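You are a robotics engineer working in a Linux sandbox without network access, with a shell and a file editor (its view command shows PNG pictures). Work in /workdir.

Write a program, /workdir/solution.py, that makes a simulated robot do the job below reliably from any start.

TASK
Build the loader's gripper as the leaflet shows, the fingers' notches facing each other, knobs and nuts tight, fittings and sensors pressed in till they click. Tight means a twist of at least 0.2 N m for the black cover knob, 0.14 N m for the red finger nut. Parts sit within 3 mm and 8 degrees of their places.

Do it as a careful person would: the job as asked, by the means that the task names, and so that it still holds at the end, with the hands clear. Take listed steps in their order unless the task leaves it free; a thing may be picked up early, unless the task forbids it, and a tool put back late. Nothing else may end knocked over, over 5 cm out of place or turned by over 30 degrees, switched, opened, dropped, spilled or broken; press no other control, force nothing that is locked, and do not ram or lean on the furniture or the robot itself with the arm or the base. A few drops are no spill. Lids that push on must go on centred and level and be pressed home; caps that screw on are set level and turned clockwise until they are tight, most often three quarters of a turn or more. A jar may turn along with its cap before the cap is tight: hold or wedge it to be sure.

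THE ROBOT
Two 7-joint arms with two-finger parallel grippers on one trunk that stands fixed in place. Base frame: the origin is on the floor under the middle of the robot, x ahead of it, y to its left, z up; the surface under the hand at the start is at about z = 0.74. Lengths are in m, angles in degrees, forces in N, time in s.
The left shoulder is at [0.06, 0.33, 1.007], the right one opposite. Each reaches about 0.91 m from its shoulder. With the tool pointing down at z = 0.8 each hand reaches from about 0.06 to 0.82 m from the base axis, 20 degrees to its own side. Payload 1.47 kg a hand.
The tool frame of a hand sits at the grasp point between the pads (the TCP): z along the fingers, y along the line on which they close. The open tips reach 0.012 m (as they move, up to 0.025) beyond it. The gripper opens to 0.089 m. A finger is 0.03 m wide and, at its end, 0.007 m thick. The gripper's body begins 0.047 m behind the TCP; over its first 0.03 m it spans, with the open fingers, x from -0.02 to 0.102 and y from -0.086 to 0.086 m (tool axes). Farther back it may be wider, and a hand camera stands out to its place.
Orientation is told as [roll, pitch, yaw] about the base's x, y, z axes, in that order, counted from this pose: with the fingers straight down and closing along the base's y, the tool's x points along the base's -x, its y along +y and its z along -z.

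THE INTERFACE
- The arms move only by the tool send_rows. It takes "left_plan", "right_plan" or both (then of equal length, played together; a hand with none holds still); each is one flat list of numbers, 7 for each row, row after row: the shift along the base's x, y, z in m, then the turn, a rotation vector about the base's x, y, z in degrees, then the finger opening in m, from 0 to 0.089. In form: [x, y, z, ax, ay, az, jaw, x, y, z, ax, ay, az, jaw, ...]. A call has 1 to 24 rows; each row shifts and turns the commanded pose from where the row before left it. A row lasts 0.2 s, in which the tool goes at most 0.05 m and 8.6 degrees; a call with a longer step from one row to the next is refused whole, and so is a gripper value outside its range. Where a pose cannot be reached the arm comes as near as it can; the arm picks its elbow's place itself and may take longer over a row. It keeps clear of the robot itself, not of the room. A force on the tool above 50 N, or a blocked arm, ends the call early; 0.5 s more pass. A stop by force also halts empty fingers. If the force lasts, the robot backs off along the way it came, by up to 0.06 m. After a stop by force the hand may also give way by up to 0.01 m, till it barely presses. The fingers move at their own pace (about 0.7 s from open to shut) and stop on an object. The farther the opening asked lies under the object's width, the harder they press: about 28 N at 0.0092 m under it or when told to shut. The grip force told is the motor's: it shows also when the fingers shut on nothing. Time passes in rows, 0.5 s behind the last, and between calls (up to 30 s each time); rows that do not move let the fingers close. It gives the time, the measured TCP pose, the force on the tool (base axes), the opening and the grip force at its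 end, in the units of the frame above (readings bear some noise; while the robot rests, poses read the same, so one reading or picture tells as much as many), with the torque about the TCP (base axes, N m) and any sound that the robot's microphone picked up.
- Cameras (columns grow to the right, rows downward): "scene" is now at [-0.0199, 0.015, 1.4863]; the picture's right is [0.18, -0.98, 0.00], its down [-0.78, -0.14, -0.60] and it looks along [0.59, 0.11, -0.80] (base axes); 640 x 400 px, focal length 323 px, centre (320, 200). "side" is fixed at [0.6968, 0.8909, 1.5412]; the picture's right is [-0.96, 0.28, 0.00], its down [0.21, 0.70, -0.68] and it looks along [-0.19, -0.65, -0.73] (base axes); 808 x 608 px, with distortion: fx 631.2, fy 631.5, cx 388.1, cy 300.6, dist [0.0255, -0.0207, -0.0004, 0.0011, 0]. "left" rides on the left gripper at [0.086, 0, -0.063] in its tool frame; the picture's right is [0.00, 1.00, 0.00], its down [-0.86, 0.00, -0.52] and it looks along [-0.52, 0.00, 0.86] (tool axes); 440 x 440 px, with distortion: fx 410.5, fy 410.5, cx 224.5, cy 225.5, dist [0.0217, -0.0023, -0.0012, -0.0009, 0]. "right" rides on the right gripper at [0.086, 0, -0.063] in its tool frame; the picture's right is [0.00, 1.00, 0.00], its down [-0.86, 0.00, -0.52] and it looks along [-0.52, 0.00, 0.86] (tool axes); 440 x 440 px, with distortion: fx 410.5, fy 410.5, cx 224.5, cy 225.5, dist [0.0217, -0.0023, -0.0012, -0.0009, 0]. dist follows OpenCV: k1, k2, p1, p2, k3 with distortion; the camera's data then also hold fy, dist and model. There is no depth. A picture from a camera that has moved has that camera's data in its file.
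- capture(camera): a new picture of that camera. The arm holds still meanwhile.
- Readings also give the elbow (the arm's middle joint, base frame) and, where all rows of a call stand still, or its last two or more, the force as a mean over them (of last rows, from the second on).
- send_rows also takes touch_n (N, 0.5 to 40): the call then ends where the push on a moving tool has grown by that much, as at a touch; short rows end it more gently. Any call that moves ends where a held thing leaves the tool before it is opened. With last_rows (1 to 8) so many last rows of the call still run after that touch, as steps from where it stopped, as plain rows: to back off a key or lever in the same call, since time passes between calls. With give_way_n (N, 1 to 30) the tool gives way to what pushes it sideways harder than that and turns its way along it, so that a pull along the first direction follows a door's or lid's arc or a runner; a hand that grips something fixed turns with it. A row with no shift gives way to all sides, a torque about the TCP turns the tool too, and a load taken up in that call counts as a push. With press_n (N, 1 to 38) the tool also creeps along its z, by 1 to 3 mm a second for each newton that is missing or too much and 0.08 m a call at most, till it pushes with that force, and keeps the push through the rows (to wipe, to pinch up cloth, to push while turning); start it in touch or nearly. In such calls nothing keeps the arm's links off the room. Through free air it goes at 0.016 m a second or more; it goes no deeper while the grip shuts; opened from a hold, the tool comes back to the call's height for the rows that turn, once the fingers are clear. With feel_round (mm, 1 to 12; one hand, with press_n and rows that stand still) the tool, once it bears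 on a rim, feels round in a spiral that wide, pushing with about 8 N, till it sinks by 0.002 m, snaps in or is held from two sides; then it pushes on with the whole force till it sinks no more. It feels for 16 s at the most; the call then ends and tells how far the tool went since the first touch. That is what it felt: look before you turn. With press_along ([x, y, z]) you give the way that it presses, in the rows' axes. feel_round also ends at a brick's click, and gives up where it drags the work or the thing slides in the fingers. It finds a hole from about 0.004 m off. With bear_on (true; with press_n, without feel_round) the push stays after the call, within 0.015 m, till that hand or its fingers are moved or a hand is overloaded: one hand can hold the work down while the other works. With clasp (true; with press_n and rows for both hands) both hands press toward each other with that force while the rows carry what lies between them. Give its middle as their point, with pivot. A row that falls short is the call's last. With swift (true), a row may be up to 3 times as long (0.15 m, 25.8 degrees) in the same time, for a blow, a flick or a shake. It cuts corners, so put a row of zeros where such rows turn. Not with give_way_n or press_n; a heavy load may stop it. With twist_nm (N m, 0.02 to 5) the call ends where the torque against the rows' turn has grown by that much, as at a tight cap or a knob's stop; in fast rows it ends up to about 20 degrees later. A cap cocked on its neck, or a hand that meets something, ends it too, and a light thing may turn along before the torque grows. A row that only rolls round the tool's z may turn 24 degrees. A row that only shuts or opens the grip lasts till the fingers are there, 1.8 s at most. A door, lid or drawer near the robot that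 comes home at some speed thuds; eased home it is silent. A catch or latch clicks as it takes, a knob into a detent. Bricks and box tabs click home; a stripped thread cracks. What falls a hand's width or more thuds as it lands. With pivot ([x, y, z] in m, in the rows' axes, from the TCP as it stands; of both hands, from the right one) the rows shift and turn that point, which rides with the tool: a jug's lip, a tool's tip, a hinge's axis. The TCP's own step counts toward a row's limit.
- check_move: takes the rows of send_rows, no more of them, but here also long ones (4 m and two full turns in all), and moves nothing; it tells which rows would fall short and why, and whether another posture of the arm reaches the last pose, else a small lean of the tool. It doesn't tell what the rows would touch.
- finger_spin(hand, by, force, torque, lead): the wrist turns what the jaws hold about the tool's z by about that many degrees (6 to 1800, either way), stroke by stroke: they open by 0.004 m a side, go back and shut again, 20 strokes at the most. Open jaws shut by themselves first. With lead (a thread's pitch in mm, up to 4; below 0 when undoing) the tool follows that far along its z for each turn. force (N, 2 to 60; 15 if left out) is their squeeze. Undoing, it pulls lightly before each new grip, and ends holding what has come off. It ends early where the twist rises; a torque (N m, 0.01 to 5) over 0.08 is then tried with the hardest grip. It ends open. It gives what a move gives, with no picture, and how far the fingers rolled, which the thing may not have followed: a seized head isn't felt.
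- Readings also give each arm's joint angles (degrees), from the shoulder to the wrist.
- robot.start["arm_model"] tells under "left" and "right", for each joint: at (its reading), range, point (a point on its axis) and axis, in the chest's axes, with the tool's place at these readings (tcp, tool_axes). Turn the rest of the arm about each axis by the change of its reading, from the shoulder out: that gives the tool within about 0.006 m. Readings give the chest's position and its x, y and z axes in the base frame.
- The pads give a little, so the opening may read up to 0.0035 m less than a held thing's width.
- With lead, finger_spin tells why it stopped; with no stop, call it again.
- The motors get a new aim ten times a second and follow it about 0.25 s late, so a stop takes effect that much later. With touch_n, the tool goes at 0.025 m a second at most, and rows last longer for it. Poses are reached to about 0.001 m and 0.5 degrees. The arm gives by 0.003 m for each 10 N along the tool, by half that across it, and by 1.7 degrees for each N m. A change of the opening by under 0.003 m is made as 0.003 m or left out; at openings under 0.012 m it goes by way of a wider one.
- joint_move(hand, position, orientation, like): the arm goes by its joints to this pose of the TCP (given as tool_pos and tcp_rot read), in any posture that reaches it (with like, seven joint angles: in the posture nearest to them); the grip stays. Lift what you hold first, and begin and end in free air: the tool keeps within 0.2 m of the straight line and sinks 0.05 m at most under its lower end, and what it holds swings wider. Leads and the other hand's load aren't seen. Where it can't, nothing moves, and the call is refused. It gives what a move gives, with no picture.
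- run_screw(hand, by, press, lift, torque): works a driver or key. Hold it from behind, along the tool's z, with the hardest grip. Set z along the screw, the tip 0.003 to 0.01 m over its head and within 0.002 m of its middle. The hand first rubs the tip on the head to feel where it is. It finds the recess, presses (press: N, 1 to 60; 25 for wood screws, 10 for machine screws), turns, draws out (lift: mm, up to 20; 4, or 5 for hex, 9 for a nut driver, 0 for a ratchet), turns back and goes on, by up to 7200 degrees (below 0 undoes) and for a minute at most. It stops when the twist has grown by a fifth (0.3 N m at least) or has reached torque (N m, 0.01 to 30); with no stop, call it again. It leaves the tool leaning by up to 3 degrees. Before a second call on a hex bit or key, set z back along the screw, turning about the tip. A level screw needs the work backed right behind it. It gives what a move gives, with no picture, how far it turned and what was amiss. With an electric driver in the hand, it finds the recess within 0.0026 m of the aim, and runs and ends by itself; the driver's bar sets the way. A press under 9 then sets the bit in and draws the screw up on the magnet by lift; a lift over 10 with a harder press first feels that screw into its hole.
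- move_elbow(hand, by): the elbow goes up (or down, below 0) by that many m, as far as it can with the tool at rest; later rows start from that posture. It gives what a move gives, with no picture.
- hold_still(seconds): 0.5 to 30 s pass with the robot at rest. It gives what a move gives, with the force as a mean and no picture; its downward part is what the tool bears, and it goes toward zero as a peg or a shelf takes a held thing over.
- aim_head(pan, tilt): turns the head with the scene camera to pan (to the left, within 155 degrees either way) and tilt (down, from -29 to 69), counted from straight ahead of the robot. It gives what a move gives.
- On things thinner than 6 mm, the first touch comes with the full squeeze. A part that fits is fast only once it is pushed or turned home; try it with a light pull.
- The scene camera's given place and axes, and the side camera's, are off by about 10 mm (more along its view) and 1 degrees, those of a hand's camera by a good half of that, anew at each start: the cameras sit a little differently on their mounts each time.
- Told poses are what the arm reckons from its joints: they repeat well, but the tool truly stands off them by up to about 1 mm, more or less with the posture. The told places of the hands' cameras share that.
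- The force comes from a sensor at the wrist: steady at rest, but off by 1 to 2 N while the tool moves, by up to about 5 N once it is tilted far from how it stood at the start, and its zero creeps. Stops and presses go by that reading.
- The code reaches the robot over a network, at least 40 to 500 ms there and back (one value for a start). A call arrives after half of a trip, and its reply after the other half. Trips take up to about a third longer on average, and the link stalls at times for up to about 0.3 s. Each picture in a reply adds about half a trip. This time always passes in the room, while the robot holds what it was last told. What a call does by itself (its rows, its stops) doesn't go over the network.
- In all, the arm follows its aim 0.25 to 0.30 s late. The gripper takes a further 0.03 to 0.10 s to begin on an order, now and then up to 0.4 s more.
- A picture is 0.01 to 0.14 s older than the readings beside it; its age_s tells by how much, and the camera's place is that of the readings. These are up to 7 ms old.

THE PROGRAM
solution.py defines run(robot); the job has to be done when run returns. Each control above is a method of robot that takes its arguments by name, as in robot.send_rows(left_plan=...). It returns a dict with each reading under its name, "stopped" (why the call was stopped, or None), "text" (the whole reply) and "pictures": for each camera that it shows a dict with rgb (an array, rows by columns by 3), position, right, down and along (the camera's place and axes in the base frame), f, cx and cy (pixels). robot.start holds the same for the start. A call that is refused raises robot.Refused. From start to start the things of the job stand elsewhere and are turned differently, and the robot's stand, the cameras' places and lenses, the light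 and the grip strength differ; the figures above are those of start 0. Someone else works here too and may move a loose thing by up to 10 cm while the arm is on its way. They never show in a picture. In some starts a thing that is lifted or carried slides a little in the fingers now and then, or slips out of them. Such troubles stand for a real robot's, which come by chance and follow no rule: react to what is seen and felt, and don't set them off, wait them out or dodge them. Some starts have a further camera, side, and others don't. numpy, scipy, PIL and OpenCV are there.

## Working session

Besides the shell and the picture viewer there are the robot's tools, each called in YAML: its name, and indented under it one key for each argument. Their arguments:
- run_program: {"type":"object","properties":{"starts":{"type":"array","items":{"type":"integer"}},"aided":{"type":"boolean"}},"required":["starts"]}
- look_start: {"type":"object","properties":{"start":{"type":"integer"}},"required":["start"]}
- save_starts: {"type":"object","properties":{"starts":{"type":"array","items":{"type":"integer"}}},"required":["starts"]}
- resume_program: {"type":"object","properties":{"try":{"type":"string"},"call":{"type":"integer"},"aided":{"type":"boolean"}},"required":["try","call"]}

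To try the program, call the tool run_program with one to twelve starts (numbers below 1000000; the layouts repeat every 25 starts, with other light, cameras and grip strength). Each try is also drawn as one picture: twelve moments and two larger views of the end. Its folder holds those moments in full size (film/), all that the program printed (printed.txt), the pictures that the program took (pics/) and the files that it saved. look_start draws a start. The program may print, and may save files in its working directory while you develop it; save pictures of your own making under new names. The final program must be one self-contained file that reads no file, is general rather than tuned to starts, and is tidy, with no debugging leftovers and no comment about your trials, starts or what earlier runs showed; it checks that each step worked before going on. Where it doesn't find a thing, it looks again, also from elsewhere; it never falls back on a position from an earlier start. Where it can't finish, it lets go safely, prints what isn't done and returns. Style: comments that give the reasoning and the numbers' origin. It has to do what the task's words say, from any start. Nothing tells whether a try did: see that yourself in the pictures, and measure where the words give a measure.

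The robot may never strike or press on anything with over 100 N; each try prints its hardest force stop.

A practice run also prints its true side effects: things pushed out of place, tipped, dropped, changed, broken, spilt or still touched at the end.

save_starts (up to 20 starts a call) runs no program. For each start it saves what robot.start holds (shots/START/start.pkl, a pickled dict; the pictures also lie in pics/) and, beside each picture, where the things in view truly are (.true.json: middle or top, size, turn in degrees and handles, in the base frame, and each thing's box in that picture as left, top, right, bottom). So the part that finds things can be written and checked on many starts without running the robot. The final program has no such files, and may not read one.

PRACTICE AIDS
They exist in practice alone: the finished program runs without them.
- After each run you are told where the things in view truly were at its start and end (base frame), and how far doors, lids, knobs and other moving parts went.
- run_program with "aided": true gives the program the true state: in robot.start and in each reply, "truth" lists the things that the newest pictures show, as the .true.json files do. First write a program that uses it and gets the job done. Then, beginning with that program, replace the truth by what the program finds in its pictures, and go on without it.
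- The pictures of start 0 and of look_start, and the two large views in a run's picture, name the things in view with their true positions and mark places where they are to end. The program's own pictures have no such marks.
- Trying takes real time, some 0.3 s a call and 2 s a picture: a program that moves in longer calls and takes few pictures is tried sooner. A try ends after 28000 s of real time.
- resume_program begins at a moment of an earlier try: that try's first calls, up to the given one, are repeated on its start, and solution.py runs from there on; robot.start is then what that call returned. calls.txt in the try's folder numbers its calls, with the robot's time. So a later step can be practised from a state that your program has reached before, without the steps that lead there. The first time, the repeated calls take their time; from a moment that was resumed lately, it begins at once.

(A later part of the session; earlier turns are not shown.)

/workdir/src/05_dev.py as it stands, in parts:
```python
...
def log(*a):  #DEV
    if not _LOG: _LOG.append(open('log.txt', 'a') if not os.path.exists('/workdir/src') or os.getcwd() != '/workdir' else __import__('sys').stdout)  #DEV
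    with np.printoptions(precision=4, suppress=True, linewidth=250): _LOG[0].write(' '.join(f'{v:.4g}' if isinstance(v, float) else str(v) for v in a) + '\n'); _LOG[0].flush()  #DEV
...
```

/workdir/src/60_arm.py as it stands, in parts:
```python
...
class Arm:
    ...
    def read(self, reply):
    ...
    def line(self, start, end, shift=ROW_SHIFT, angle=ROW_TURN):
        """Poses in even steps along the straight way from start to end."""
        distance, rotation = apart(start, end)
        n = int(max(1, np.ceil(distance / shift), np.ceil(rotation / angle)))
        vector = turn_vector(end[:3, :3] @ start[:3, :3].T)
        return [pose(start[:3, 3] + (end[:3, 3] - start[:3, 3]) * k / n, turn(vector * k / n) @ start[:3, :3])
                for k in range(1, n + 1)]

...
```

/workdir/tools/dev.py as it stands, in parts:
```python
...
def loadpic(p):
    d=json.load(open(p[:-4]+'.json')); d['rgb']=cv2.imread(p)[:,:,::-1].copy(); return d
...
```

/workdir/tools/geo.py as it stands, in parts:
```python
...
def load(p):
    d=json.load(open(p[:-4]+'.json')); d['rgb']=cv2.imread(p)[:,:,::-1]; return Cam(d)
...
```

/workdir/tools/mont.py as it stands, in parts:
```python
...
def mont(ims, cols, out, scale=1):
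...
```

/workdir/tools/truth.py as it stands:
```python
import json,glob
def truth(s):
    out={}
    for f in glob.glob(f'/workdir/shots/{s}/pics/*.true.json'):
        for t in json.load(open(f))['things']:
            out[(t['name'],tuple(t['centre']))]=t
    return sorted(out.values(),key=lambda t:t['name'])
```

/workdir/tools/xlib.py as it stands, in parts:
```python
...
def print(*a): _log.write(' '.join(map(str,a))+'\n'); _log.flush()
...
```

```bash
cd /workdir && ls runs/*/ runs/008_start4/pics runs/005_start0/pics runs/007_start0/pics && python3 tools/mont.py v/s4.png 4 1 runs/008_start4/pics/*left.png runs/008_start4/pics/*right.png; cat tools/mont.py; cat runs/008_start4/log.txt | head -40
```

```text
runs/003_start0/:
calls.txt
film
film.png
pics
printed.txt
solution.py

runs/004_start0/:
calls.txt
film
film.png
pics
printed.txt
solution.py

runs/005_start0/:
calls.txt
film
film.png
pics
printed.txt
solution.py

runs/005_start0/pics:
000_left.json
000_left.png
000_right.json
000_right.png
000_scene.json
000_scene.png
000_side.json
000_side.png
004_left.json
004_left.png
006_left.json
006_left.png
009_left.json
009_left.png
011_left.json
011_left.png
014_left.json
014_left.png
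016_left.json
016_left.png
020_left.json
020_left.png
025_left.json
025_left.png
030_left.json
030_left.png
035_left.json
035_left.png
040_left.json
040_left.png
045_left.json
045_left.png
050_left.json
050_left.png
055_left.json
055_left.png
060_left.json
060_left.png
065_left.json
065_left.png
070_left.json
070_left.png
075_left.json
075_left.png
080_left.json
080_left.png
085_left.json
085_left.png
090_left.json
090_left.png
094_left.json
094_left.png
099_left.json
099_left.png
104_left.json
104_left.png
109_left.json
109_left.png
114_left.json
114_left.png
118_left.json
118_left.png
123_left.json
123_left.png
128_left.json
128_left.png
131_left.json
131_left.png
133_left.json
133_left.png
137_left.json
137_left.png
140_left.json
140_left.png
144_left.json
144_left.png
148_left.json
148_left.png
153_left.json
153_left.png
157_left.json
157_left.png
162_left.json
162_left.png
166_left.json
166_left.png
169_right.json
169_right.png
174_right.json
174_right.png
178_right.json
178_right.png
183_right.json
183_right.png
187_right.json
187_right.png
190_right.json
190_right.png
194_right.json
194_right.png
195_side.json
195_side.png
196_scene.json
196_scene.png

runs/006_start0/:
calls.txt
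film
film.png
log.txt
pics
printed.txt
solution.py

runs/007_start0/:
calls.txt
film
film.png
log.txt
pics
printed.txt
solution.py

runs/007_start0/pics:
000_left.json
000_left.png
000_right.json
000_right.png
000_scene.json
000_scene.png
000_side.json
000_side.png
040_left.json
040_left.png
042_left.json
042_left.png
047_left.json
047_left.png
049_left.json
049_left.png
052_left.json
052_left.png
055_left.json
055_left.png
058_left.json
058_left.png
061_left.json
061_left.png
071_left.json
071_left.png
075_left.json
075_left.png
078_left.json
078_left.png
080_left.json
080_left.png
085_left.json
085_left.png
086_side.json
086_side.png
088_left.json
088_left.png
098_left.json
098_left.png

runs/008_start24/:
calls.txt
film
film.png
log.txt
pics
printed.txt
solution.py
views.pkl

runs/008_start3/:
calls.txt
film
film.png
log.txt
pics
printed.txt
solution.py
views.pkl

runs/008_start4/:
calls.txt
film
film.png
log.txt
pics
printed.txt
solution.py
views.pkl

runs/008_start4/pics:
000_left.json
000_left.png
000_right.json
000_right.png
000_scene.json
000_scene.png
000_side.json
000_side.png
004_left.json
004_left.png
006_left.json
006_left.png
009_left.json
009_left.png
011_left.json
011_left.png
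014_right.json
014_right.png
016_right.json
016_right.png
019_right.json
019_right.png
021_right.json
021_right.png
import sys, cv2, numpy as np
def mont(ims, cols, out, scale=1):
    ims=[cv2.imread(i) if isinstance(i,str) else i for i in ims]
    if scale!=1: ims=[cv2.resize(i,None,fx=scale,fy=scale,interpolation=cv2.INTER_CUBIC if scale>1 else cv2.INTER_AREA) for i in ims]
    h=max(i.shape[0] for i in ims); w=max(i.shape[1] for i in ims)
    rows=(len(ims)+cols-1)//cols
    M=np.zeros((rows*h,cols*w,3),np.uint8)
    for k,i in enumerate(ims):
        M[k//cols*h:k//cols*h+i.shape[0],k%cols*w:k%cols*w+i.shape[1]]=i
    cv2.imwrite(out,M)
if __name__=='__main__':
    mont(sys.argv[4:],int(sys.argv[2]),sys.argv[1],float(sys.argv[3]))
[[-18.1514 -44.1963  -5.4116 149.2207  10.8463  46.5614 -28.5103]
 [-13.4292  14.0688   1.7547  95.673    8.7862  40.1574 -17.0659]
 [ 20.0881  17.2931  -2.7834  90.9785 -12.0767  42.6243  24.4018]
 [ 26.6518 -37.0384   6.8812 144.2283 -16.7023  47.3461  41.7064]] [ True  True  True  True]
    #2 t=3.1 l joints [-18. -44.  -5. 149.  11.  47. -29.] [ 409.5  450.3 1061.2] [0.1, 30.9, -180.0] e [ 26.2 368.7   5. ] F [0.7 0.2 1.1] Mz 0.01 w 0.0888 [-18 -44  -5 149  11  47 -29]
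[[-18.2398 -44.217   -5.4226 149.2122  10.8642  46.5919 -28.5776]
 [-13.5047  14.0506   1.7564  95.6697   8.81    40.172  -17.1111]
 [ 20.0198  17.249   -2.7755  91.0104 -12.0675  42.6214  24.3756]
 [ 26.5988 -37.1095   6.8799 144.2522 -16.6762  47.3726  41.6617]] [ True  True  True  True]
    #3 t=6.1 r joints [-18. -44.  -5. 149.  11.  47. -29.] [ 409.8 -450.1 1061.6] [-0.1, 30.9, 180.0] e [ -19.8 -167.9  -48. ] F [-0.1  0.  -0.4] Mz 0 w 0.0888 [-18 -44  -6 149  11  47 -28]
    #4 pic left
    #5 t=9.2 l 7  [ 709.7  450.8 1063.7] [0.1, 30.9, 179.8] e [0.  0.8 2. ] F [0.7 0.1 1.1] Mz 0 w 0.0888 [-12  14   0  95  10  41 -18]
    #6 pic left
    #7 t=11.7 l 7  [ 709.7  149.4 1063.5] [0.0, 30.9, 179.9] e [ 0.  -0.6  1.8] F [0.8 0.3 0.7] Mz -0.01 w 0.0888 [ 14  17   4  91 -15  43  26]
    #8 pic left
    #9 t=14.8 l 7  [ 410.3  149.7 1062.8] [0.0, 30.9, 180.0] e [ 0.6 -0.3  1.1] F [0.9 0.3 1. ] Mz -0.01 w 0.0888 [ 22 -37  11 144 -12  47  38]
    #10 pic left
    #11 t=17.1 l 7  [ 409.3  450.2 1062.4] [0.2, 30.9, 180.0] e [-0.4  0.2  0.7] F [0.7 0.3 1.4] Mz -0.01 w 0.0888 [ 13 -52 -30 148 -22  49  -3]
    #12 pic right
    #13 t=20.2 r 7  [ 708.4 -450.8 1062.4] [-0.1, 30.9, -179.8] e [-1.3 -0.8  0.7] F [ 0.   0.1 -0.3] Mz 0 w 0.0888 [-11  14  -1  96  10  40 -18]
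    #14 pic right
    #15 t=22.5 r 7  [ 708.9 -151.  1062.4] [0.0, 30.9, -180.0] e [-0.8 -1.   0.7] F [ 0.   0.  -0.6] Mz -0.02 w 0.0888 [ 15  17   3  91 -15  43  26]
    #16 pic right
    #17 t=25.6 r 7  [ 409.1 -149.4 1062.2] [0.1, 30.9, -179.8] e [-0.6  0.6  0.5] F [ 0.2  0.2 -0.1] Mz -0.01 w 0.0888 [ 22 -38  11 144 -13  47  39]
    #18 pic right
    #19 t=27.9 r 7  [ 408.5 -450.2 1061.3] [-0.1, 30.9, -179.9] e [-1.2 -0.2 -0.4] F [-0.1  0.3  0. ] Mz -0.02 w 0.0888 [ 13 -52 -30 149 -22  49  -3]
24.57 1.798e+09
```

View /workdir/start0/pics/000_scene.png

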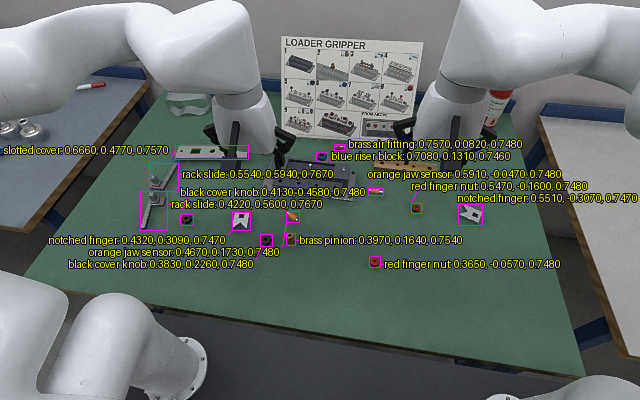

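```bash
cd /workdir && python3 tools/mont.py v/s4.png 4 1 runs/008_start4/pics/0{04,06,09,11}_left.png runs/008_start4/pics/0{14,16,19,21}_right.png; python3 tools/mont.py v/s24.png 4 1 $(ls runs/008_start24/pics/*left.png runs/008_start24/pics/*right.png | grep -v 000_); python3 -c "
import sys; sys.path.insert(0,'tools')
from truth import truth
for t in truth(4): print({k:v for k,v in t.items() if k not in ('box',)})"
```

```text
{'name': 'black cover knob', 'centre': [0.459, 0.214, 0.748], 'size': [0.027, 0.027, 0.016], 'yaw': -54.0, 'tilt': 0, 'foot_top_z': [0.74, 0.756]}
{'name': 'black cover knob', 'centre': [0.539, 0.306, 0.748], 'size': [0.027, 0.027, 0.016], 'yaw': -81.0, 'tilt': 0, 'foot_top_z': [0.74, 0.756]}
{'name': 'blue riser block', 'centre': [0.695, -0.374, 0.746], 'size': [0.026, 0.026, 0.012], 'yaw': -53.0, 'tilt': 0, 'foot_top_z': [0.74, 0.752]}
{'name': 'blue riser block', 'centre': [0.61, -0.338, 0.746], 'size': [0.026, 0.026, 0.012], 'yaw': 23.0, 'tilt': 0, 'foot_top_z': [0.74, 0.752]}
{'name': 'brass air fitting', 'centre': [0.85, -0.288, 0.748], 'size': [0.019, 0.016, 0.031], 'yaw': -56.0, 'tilt': 90, 'foot_top_z': [0.74, 0.756]}
{'name': 'brass air fitting', 'centre': [0.608, -0.192, 0.748], 'size': [0.019, 0.016, 0.031], 'yaw': 117.0, 'tilt': 90, 'foot_top_z': [0.74, 0.756]}
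{'name': 'brass pinion', 'centre': [0.828, -0.074, 0.754], 'size': [0.022, 0.022, 0.028], 'yaw': 10.0, 'tilt': 0, 'foot_top_z': [0.74, 0.768]}
{'name': 'notched finger', 'centre': [0.582, 0.182, 0.747], 'size': [0.052, 0.04, 0.014], 'yaw': -19.0, 'tilt': 0, 'foot_top_z': [0.74, 0.754]}
{'name': 'notched finger', 'centre': [0.501, -0.005, 0.747], 'size': [0.052, 0.04, 0.014], 'yaw': -25.0, 'tilt': 0, 'foot_top_z': [0.74, 0.754]}
{'name': 'orange jaw sensor', 'centre': [0.902, -0.367, 0.748], 'size': [0.017, 0.017, 0.043], 'yaw': 47.0, 'tilt': 90, 'foot_top_z': [0.74, 0.757]}
{'name': 'orange jaw sensor', 'centre': [0.691, -0.17, 0.748], 'size': [0.017, 0.017, 0.043], 'yaw': -146.0, 'tilt': 90, 'foot_top_z': [0.74, 0.757]}
{'name': 'rack slide', 'centre': [0.475, 0.125, 0.767], 'size': [0.102, 0.046, 0.055], 'yaw': -4.0, 'tilt': 0, 'foot_top_z': [0.74, 0.795]}
{'name': 'rack slide', 'centre': [0.626, 0.336, 0.767], 'size': [0.102, 0.046, 0.055], 'yaw': -31.0, 'tilt': 0, 'foot_top_z': [0.74, 0.795]}
{'name': 'red finger nut', 'centre': [0.627, -0.257, 0.748], 'size': [0.024, 0.024, 0.016], 'yaw': 91.0, 'tilt': 0, 'foot_top_z': [0.74, 0.756]}
{'name': 'red finger nut', 'centre': [0.826, -0.457, 0.748], 'size': [0.024, 0.024, 0.016], 'yaw': 77.0, 'tilt': 0, 'foot_top_z': [0.74, 0.756]}
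{'name': 'slotted cover', 'centre': [0.769, 0.291, 0.757], 'size': [0.226, 0.058, 0.006], 'yaw': -70.0, 'tilt': 0, 'foot_top_z': [0.754, 0.76]}
```

View /workdir/v/s4.png

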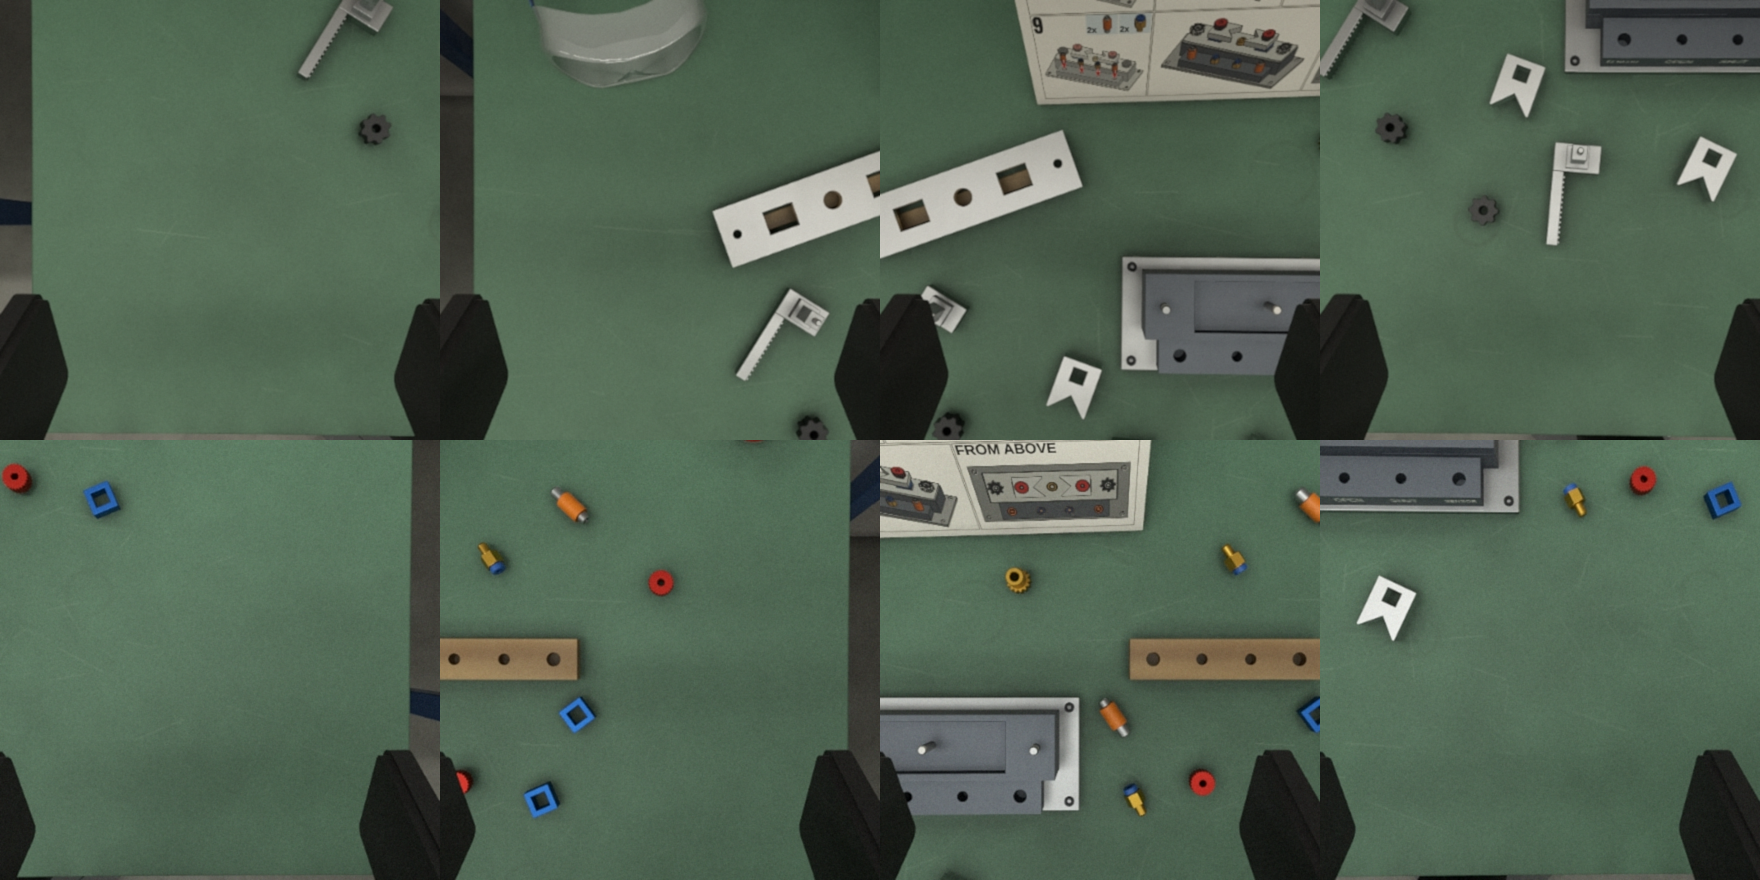

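View /workdir/v/s24.png

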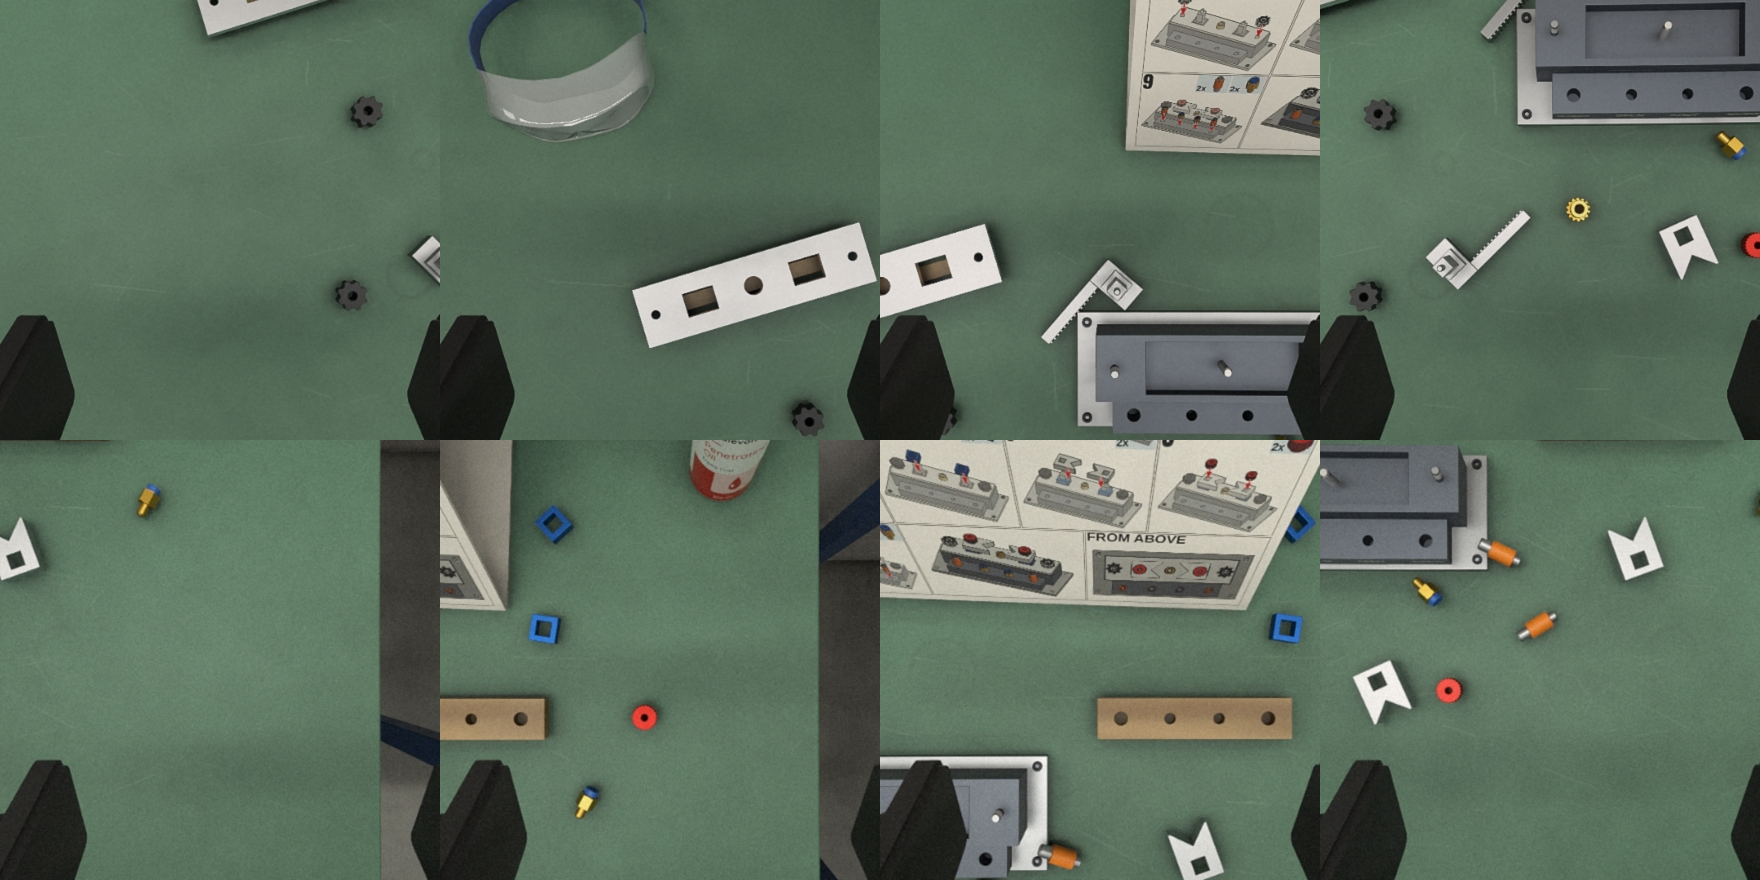

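```bash
cd /workdir && ls /tmp/*.py /tmp/*.pkl 2>/dev/null; python3 -c "
import pickle; d=pickle.load(open('/tmp/body.pkl','rb')); print(d)"; cat tools/e2.py; python3 tools/mont.py v/a.png 8 0.5 $(ls runs/005_start0/pics/*left.png | grep -v 000_)
```

```text
/tmp/body.pkl
/tmp/t.py
({'px0': np.float64(-71.43134332913478), 'px1': np.float64(41.33861662755858), 'py': np.float64(134.46229101815453), 'pz': np.float64(6.995857410130358), 'mx': np.float64(-66.84680540172945), 'my': np.float64(99.92976190973994), 'mz': np.float64(29.376064986692366), 'bx': np.float64(29.808789593783793), 'by': np.float64(114.7101111927406), 'bz': np.float64(47.09485375844418), 'kx': np.float64(23.655854464928268), 'ky': np.float64(70.13900738858935), 'kz': np.float64(35.67699234954487), 'r1': np.float64(5.074804887373995), 'r2': np.float64(6.294553247667723), 'hx': np.float64(-49.88874937139301), 'h1': np.float64(25.991607651000848), 'h2': np.float64(79.95657786960376), 'sr': np.float64(3.9233679542272304), 'sz': np.float64(62.61177631236236), 'st': np.float64(2.9567023031657245), 'sy': np.float64(97.88839395446517), 'cx0': np.float64(-61.927115758460154), 'cx1': np.float64(32.13817160397309), 'cy': np.float64(124.95837605830275), 'cr': np.float64(5.117431273670932), 'cz': np.float64(9.098717426191365), 'nr': np.float64(4.055422373084369), 'nz': np.float64(57.61887299251), 'nt': np.float64(3.0275066366093526)}, array([[ 9.99999940e-01, -3.45727425e-04,  0.00000000e+00,
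         6.20020652e-01],
       [ 3.45727425e-04,  9.99999940e-01,  0.00000000e+00,
         1.49728078e-01],
       [ 0.00000000e+00,  0.00000000e+00,  1.00000000e+00,
         7.40000000e-01],
       [ 0.00000000e+00,  0.00000000e+00,  0.00000000e+00,
         1.00000000e+00]]), array([[ 9.99981829e-01,  2.56327265e-03,  5.45638157e-03,
        -2.56320390e-04],
       [-2.60234192e-03,  9.99970943e-01,  7.16527341e-03,
         1.91615380e-03],
       [-5.43785647e-03, -7.17934258e-03,  9.99959443e-01,
        -2.19129605e-03],
       [ 0.00000000e+00,  0.00000000e+00,  0.00000000e+00,
         1.00000000e+00]]))
def view(x,h,t,dist,pitch,yaw):
    R=rpy(0,pitch,yaw); al=R@np.array([-.517,0,.856]); p=np.array(t)-al*dist-R@CAMP
    p0,Ra=x.pose(h)
    if p0[2]<.87: x.go(h,[p0[0],p0[1],.89])
    if jgo(x,h,[p[0],p[1],max(p[2],.89)],R):
        if p[2]<.89: x.go(h,p,R)
        x.cap(h); print('PIC',h,t,pitch,yaw)
def run(robot):
    x=X(robot); t0=time.time()
    jgo(x,'right',[.4,-.4,1.0],rpy(0,0,180))
    for p,y in((31,180),(0,180),(0,120),(0,60),(0,-60),(0,-120)):
        view(x,'left',[.6,.15,.77],.28,p,y)
    for t in ([.6,.09,.77],[.6,.21,.77]):
        view(x,'left',t,.17,31,180); view(x,'left',t,.17,0,90)
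    for t,d in (([.422,.56,.76],.16),([.39,.195,.75],.15),([.432,.309,.75],.14),([.467,.173,.75],.135)):
        for p,y in((31,190),(0,105),(-25,105),(-25,-75),(-10,30)):
            view(x,'left',t,d,p,y)
    for p,y in((31,100),(0,100),(-25,60),(-25,-30)):
        view(x,'left',[.666,.477,.755],.25,p,y)
    for p,y in((31,180),(10,90),(10,-90)):
        view(x,'left',[.695,.313,.75],.145,p,y)
        view(x,'left',[.708,.131,.75],.16,p+10,y if y==180 else y*1.4)
    for p,y in((31,190),(0,105),(-25,105),(-25,-45)):
        view(x,'right',[.547,-.16,.75],.135,p,y)
    for p,y in((31,190),(0,105),(-10,-45)):
        view(x,'right',[.665,-.135,.75],.22,p,y)
    x.cap('side');x.cap('scene')
    print(time.time()-t0)
```

View /workdir/v/a.png

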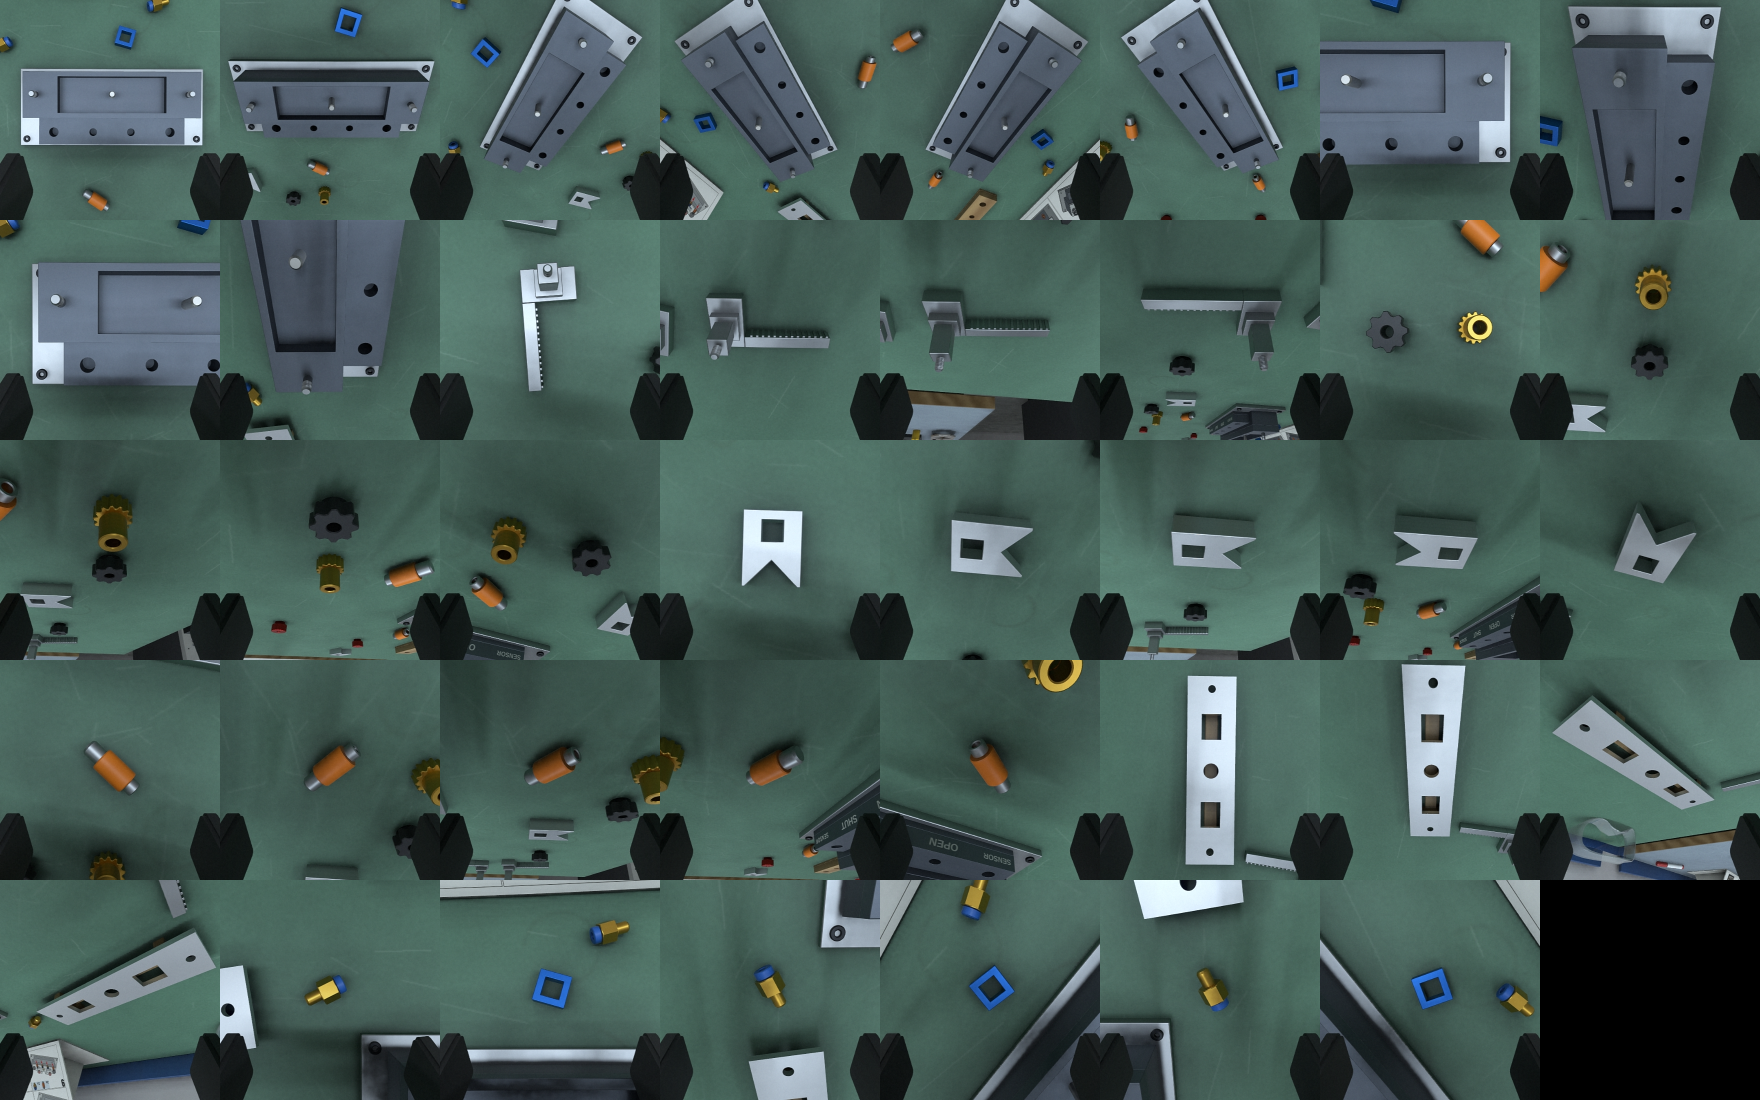

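```bash
cd /workdir && cat > /tmp/cs.py <<'EOF'
exec(open('/workdir/tools/dev.py').read())
# colour statistics relative to the mat
from collections import defaultdict
S=defaultdict(list); mats=[]
for s in range(30):
  for cam in ('left','right'):
    p=f'shots/{s}/pics/000_{cam}.png'; d=loadpic(p); tr=json.load(open(p[:-4]+'.true.json'))['things']
    L=np.log(cv2.GaussianBlur(d['rgb'].astype(np.float32),(0,0),1.0)+6)
    u=L[...,0]-L[...,1]; v=L[...,2]-L[...,1]
    g=(u<-.12)&(v<-.02)&(L[...,1]>3.6)
    m=np.array([np.median(u[g]),np.median(v[g]),np.median(L[...,1][g])]); 
    F=np.stack([u,v,L[...,1]],-1)-m
    k=np.hypot(F[...,0],F[...,1])<.15
    mats.append([*m,*F[k].std(0),k.mean()])
    for t in tr:
        l,tp,r,b=[int(x) for x in t['box']]; f=F[max(tp,0):b,max(l,0):r].reshape(-1,3); f=f[np.hypot(f[:,0],f[:,1])>.2]
        if len(f)>40: S[t['name']].append(f[np.random.choice(len(f),40)])
mats=np.array(mats); print(mats.min(0),np.median(mats,0),mats.max(0),sep='\n')
ims=[]
for n,f in S.items():
    f=np.concatenate(f); print(n,len(f),np.percentile(f,[10,50,90],axis=0).T.round(2).tolist())
    im=np.full((400,400,3),255,np.uint8)
    for k in range(-2,3): cv2.line(im,(200+k*100,0),(200+k*100,400),(200,200,200)); cv2.line(im,(0,200+k*100),(400,200+k*100),(200,200,200))
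    for a in f: cv2.circle(im,(int(200+a[0]*100),int(200-a[1]*100)),1,(int(np.clip(128-a[2]*128,0,255)),0,int(np.clip(128+a[2]*128,0,255))),-1)
    cv2.putText(im,n,(5,20),0,.6,(0,0,0)); ims.append(im)
mont(ims,5,'v/a.png',.8)
EOF
python3 /tmp/cs.py
```

```text
Traceback (most recent call last):
  File "/tmp/cs.py", line 16, in <module>
    l,tp,r,b=[int(x) for x in t['box']]; f=F[max(tp,0):b,max(l,0):r].reshape(-1,3); f=f[np.hypot(f[:,0],f[:,1])>.2]
                              ~^^^^^^^
KeyError: 'box'
```

View /workdir/v/a.png

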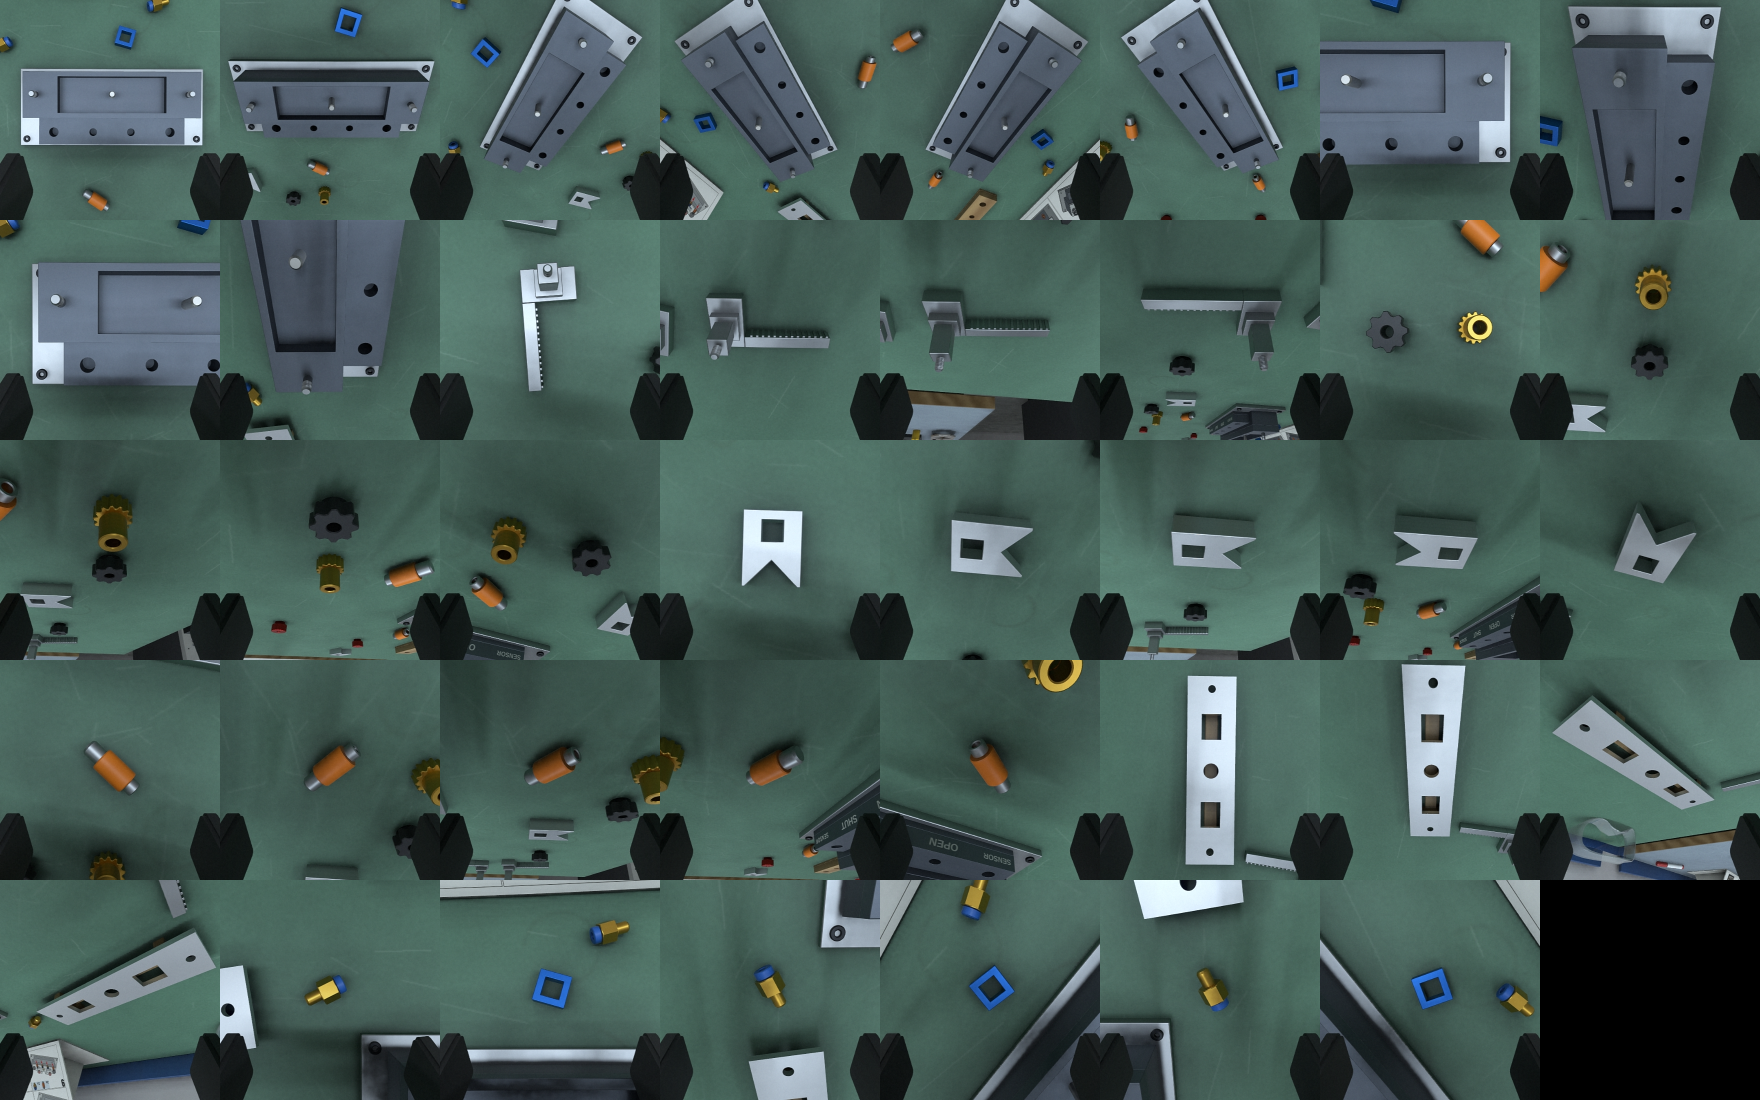

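```bash
cd /workdir && python3 -c "
import json; print(json.load(open('shots/0/pics/000_left.true.json'))['things'][0])"
```

```text
{'name': 'brass pinion', 'centre': [0.397, 0.164, 0.754], 'size': [0.022, 0.022, 0.028], 'yaw': -151.0, 'tilt': 0, 'foot_top_z': [0.74, 0.768], 'box': [143, 60, 176, 96]}
```

```bash
cd /workdir && sed -i "s/^    for t in tr:/    for t in [t for t in tr if 'box' in t]:/" /tmp/cs.py && python3 /tmp/cs.py
```

```text
[-0.314 -0.297  4.566  0.018  0.012  0.088  0.564]
[-0.218 -0.206  4.74   0.024  0.016  0.126  0.731]
[-0.14  -0.094  5.013  0.034  0.022  0.222  0.87 ]
brass pinion 1520 [[0.2, 0.41, 0.53], [-1.07, -0.64, -0.25], [-0.74, -0.38, 0.06]]
slotted cover 1200 [[0.2, 0.24, 0.26], [0.09, 0.15, 0.17], [-0.96, 0.31, 0.4]]
blue riser block 3040 [[-0.79, -0.45, -0.13], [0.28, 0.64, 0.74], [-1.11, -0.55, -0.15]]
notched finger 2680 [[0.19, 0.23, 0.25], [0.14, 0.17, 0.18], [0.16, 0.46, 0.7]]
brass air fitting 2760 [[-0.15, 0.33, 0.48], [-0.8, -0.42, 0.53], [-0.67, -0.28, 0.13]]
orange jaw sensor 2720 [[0.23, 0.63, 0.8], [-0.78, -0.38, 0.13], [-0.58, -0.07, 0.18]]
black cover knob 1960 [[0.18, 0.23, 0.24], [0.13, 0.17, 0.18], [-1.08, -0.62, -0.43]]
red finger nut 2840 [[0.38, 1.33, 1.54], [-0.12, -0.02, 0.03], [-1.55, -1.0, -0.46]]
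rack slide 2120 [[0.18, 0.22, 0.24], [0.13, 0.16, 0.18], [-0.26, 0.16, 0.52]]
```

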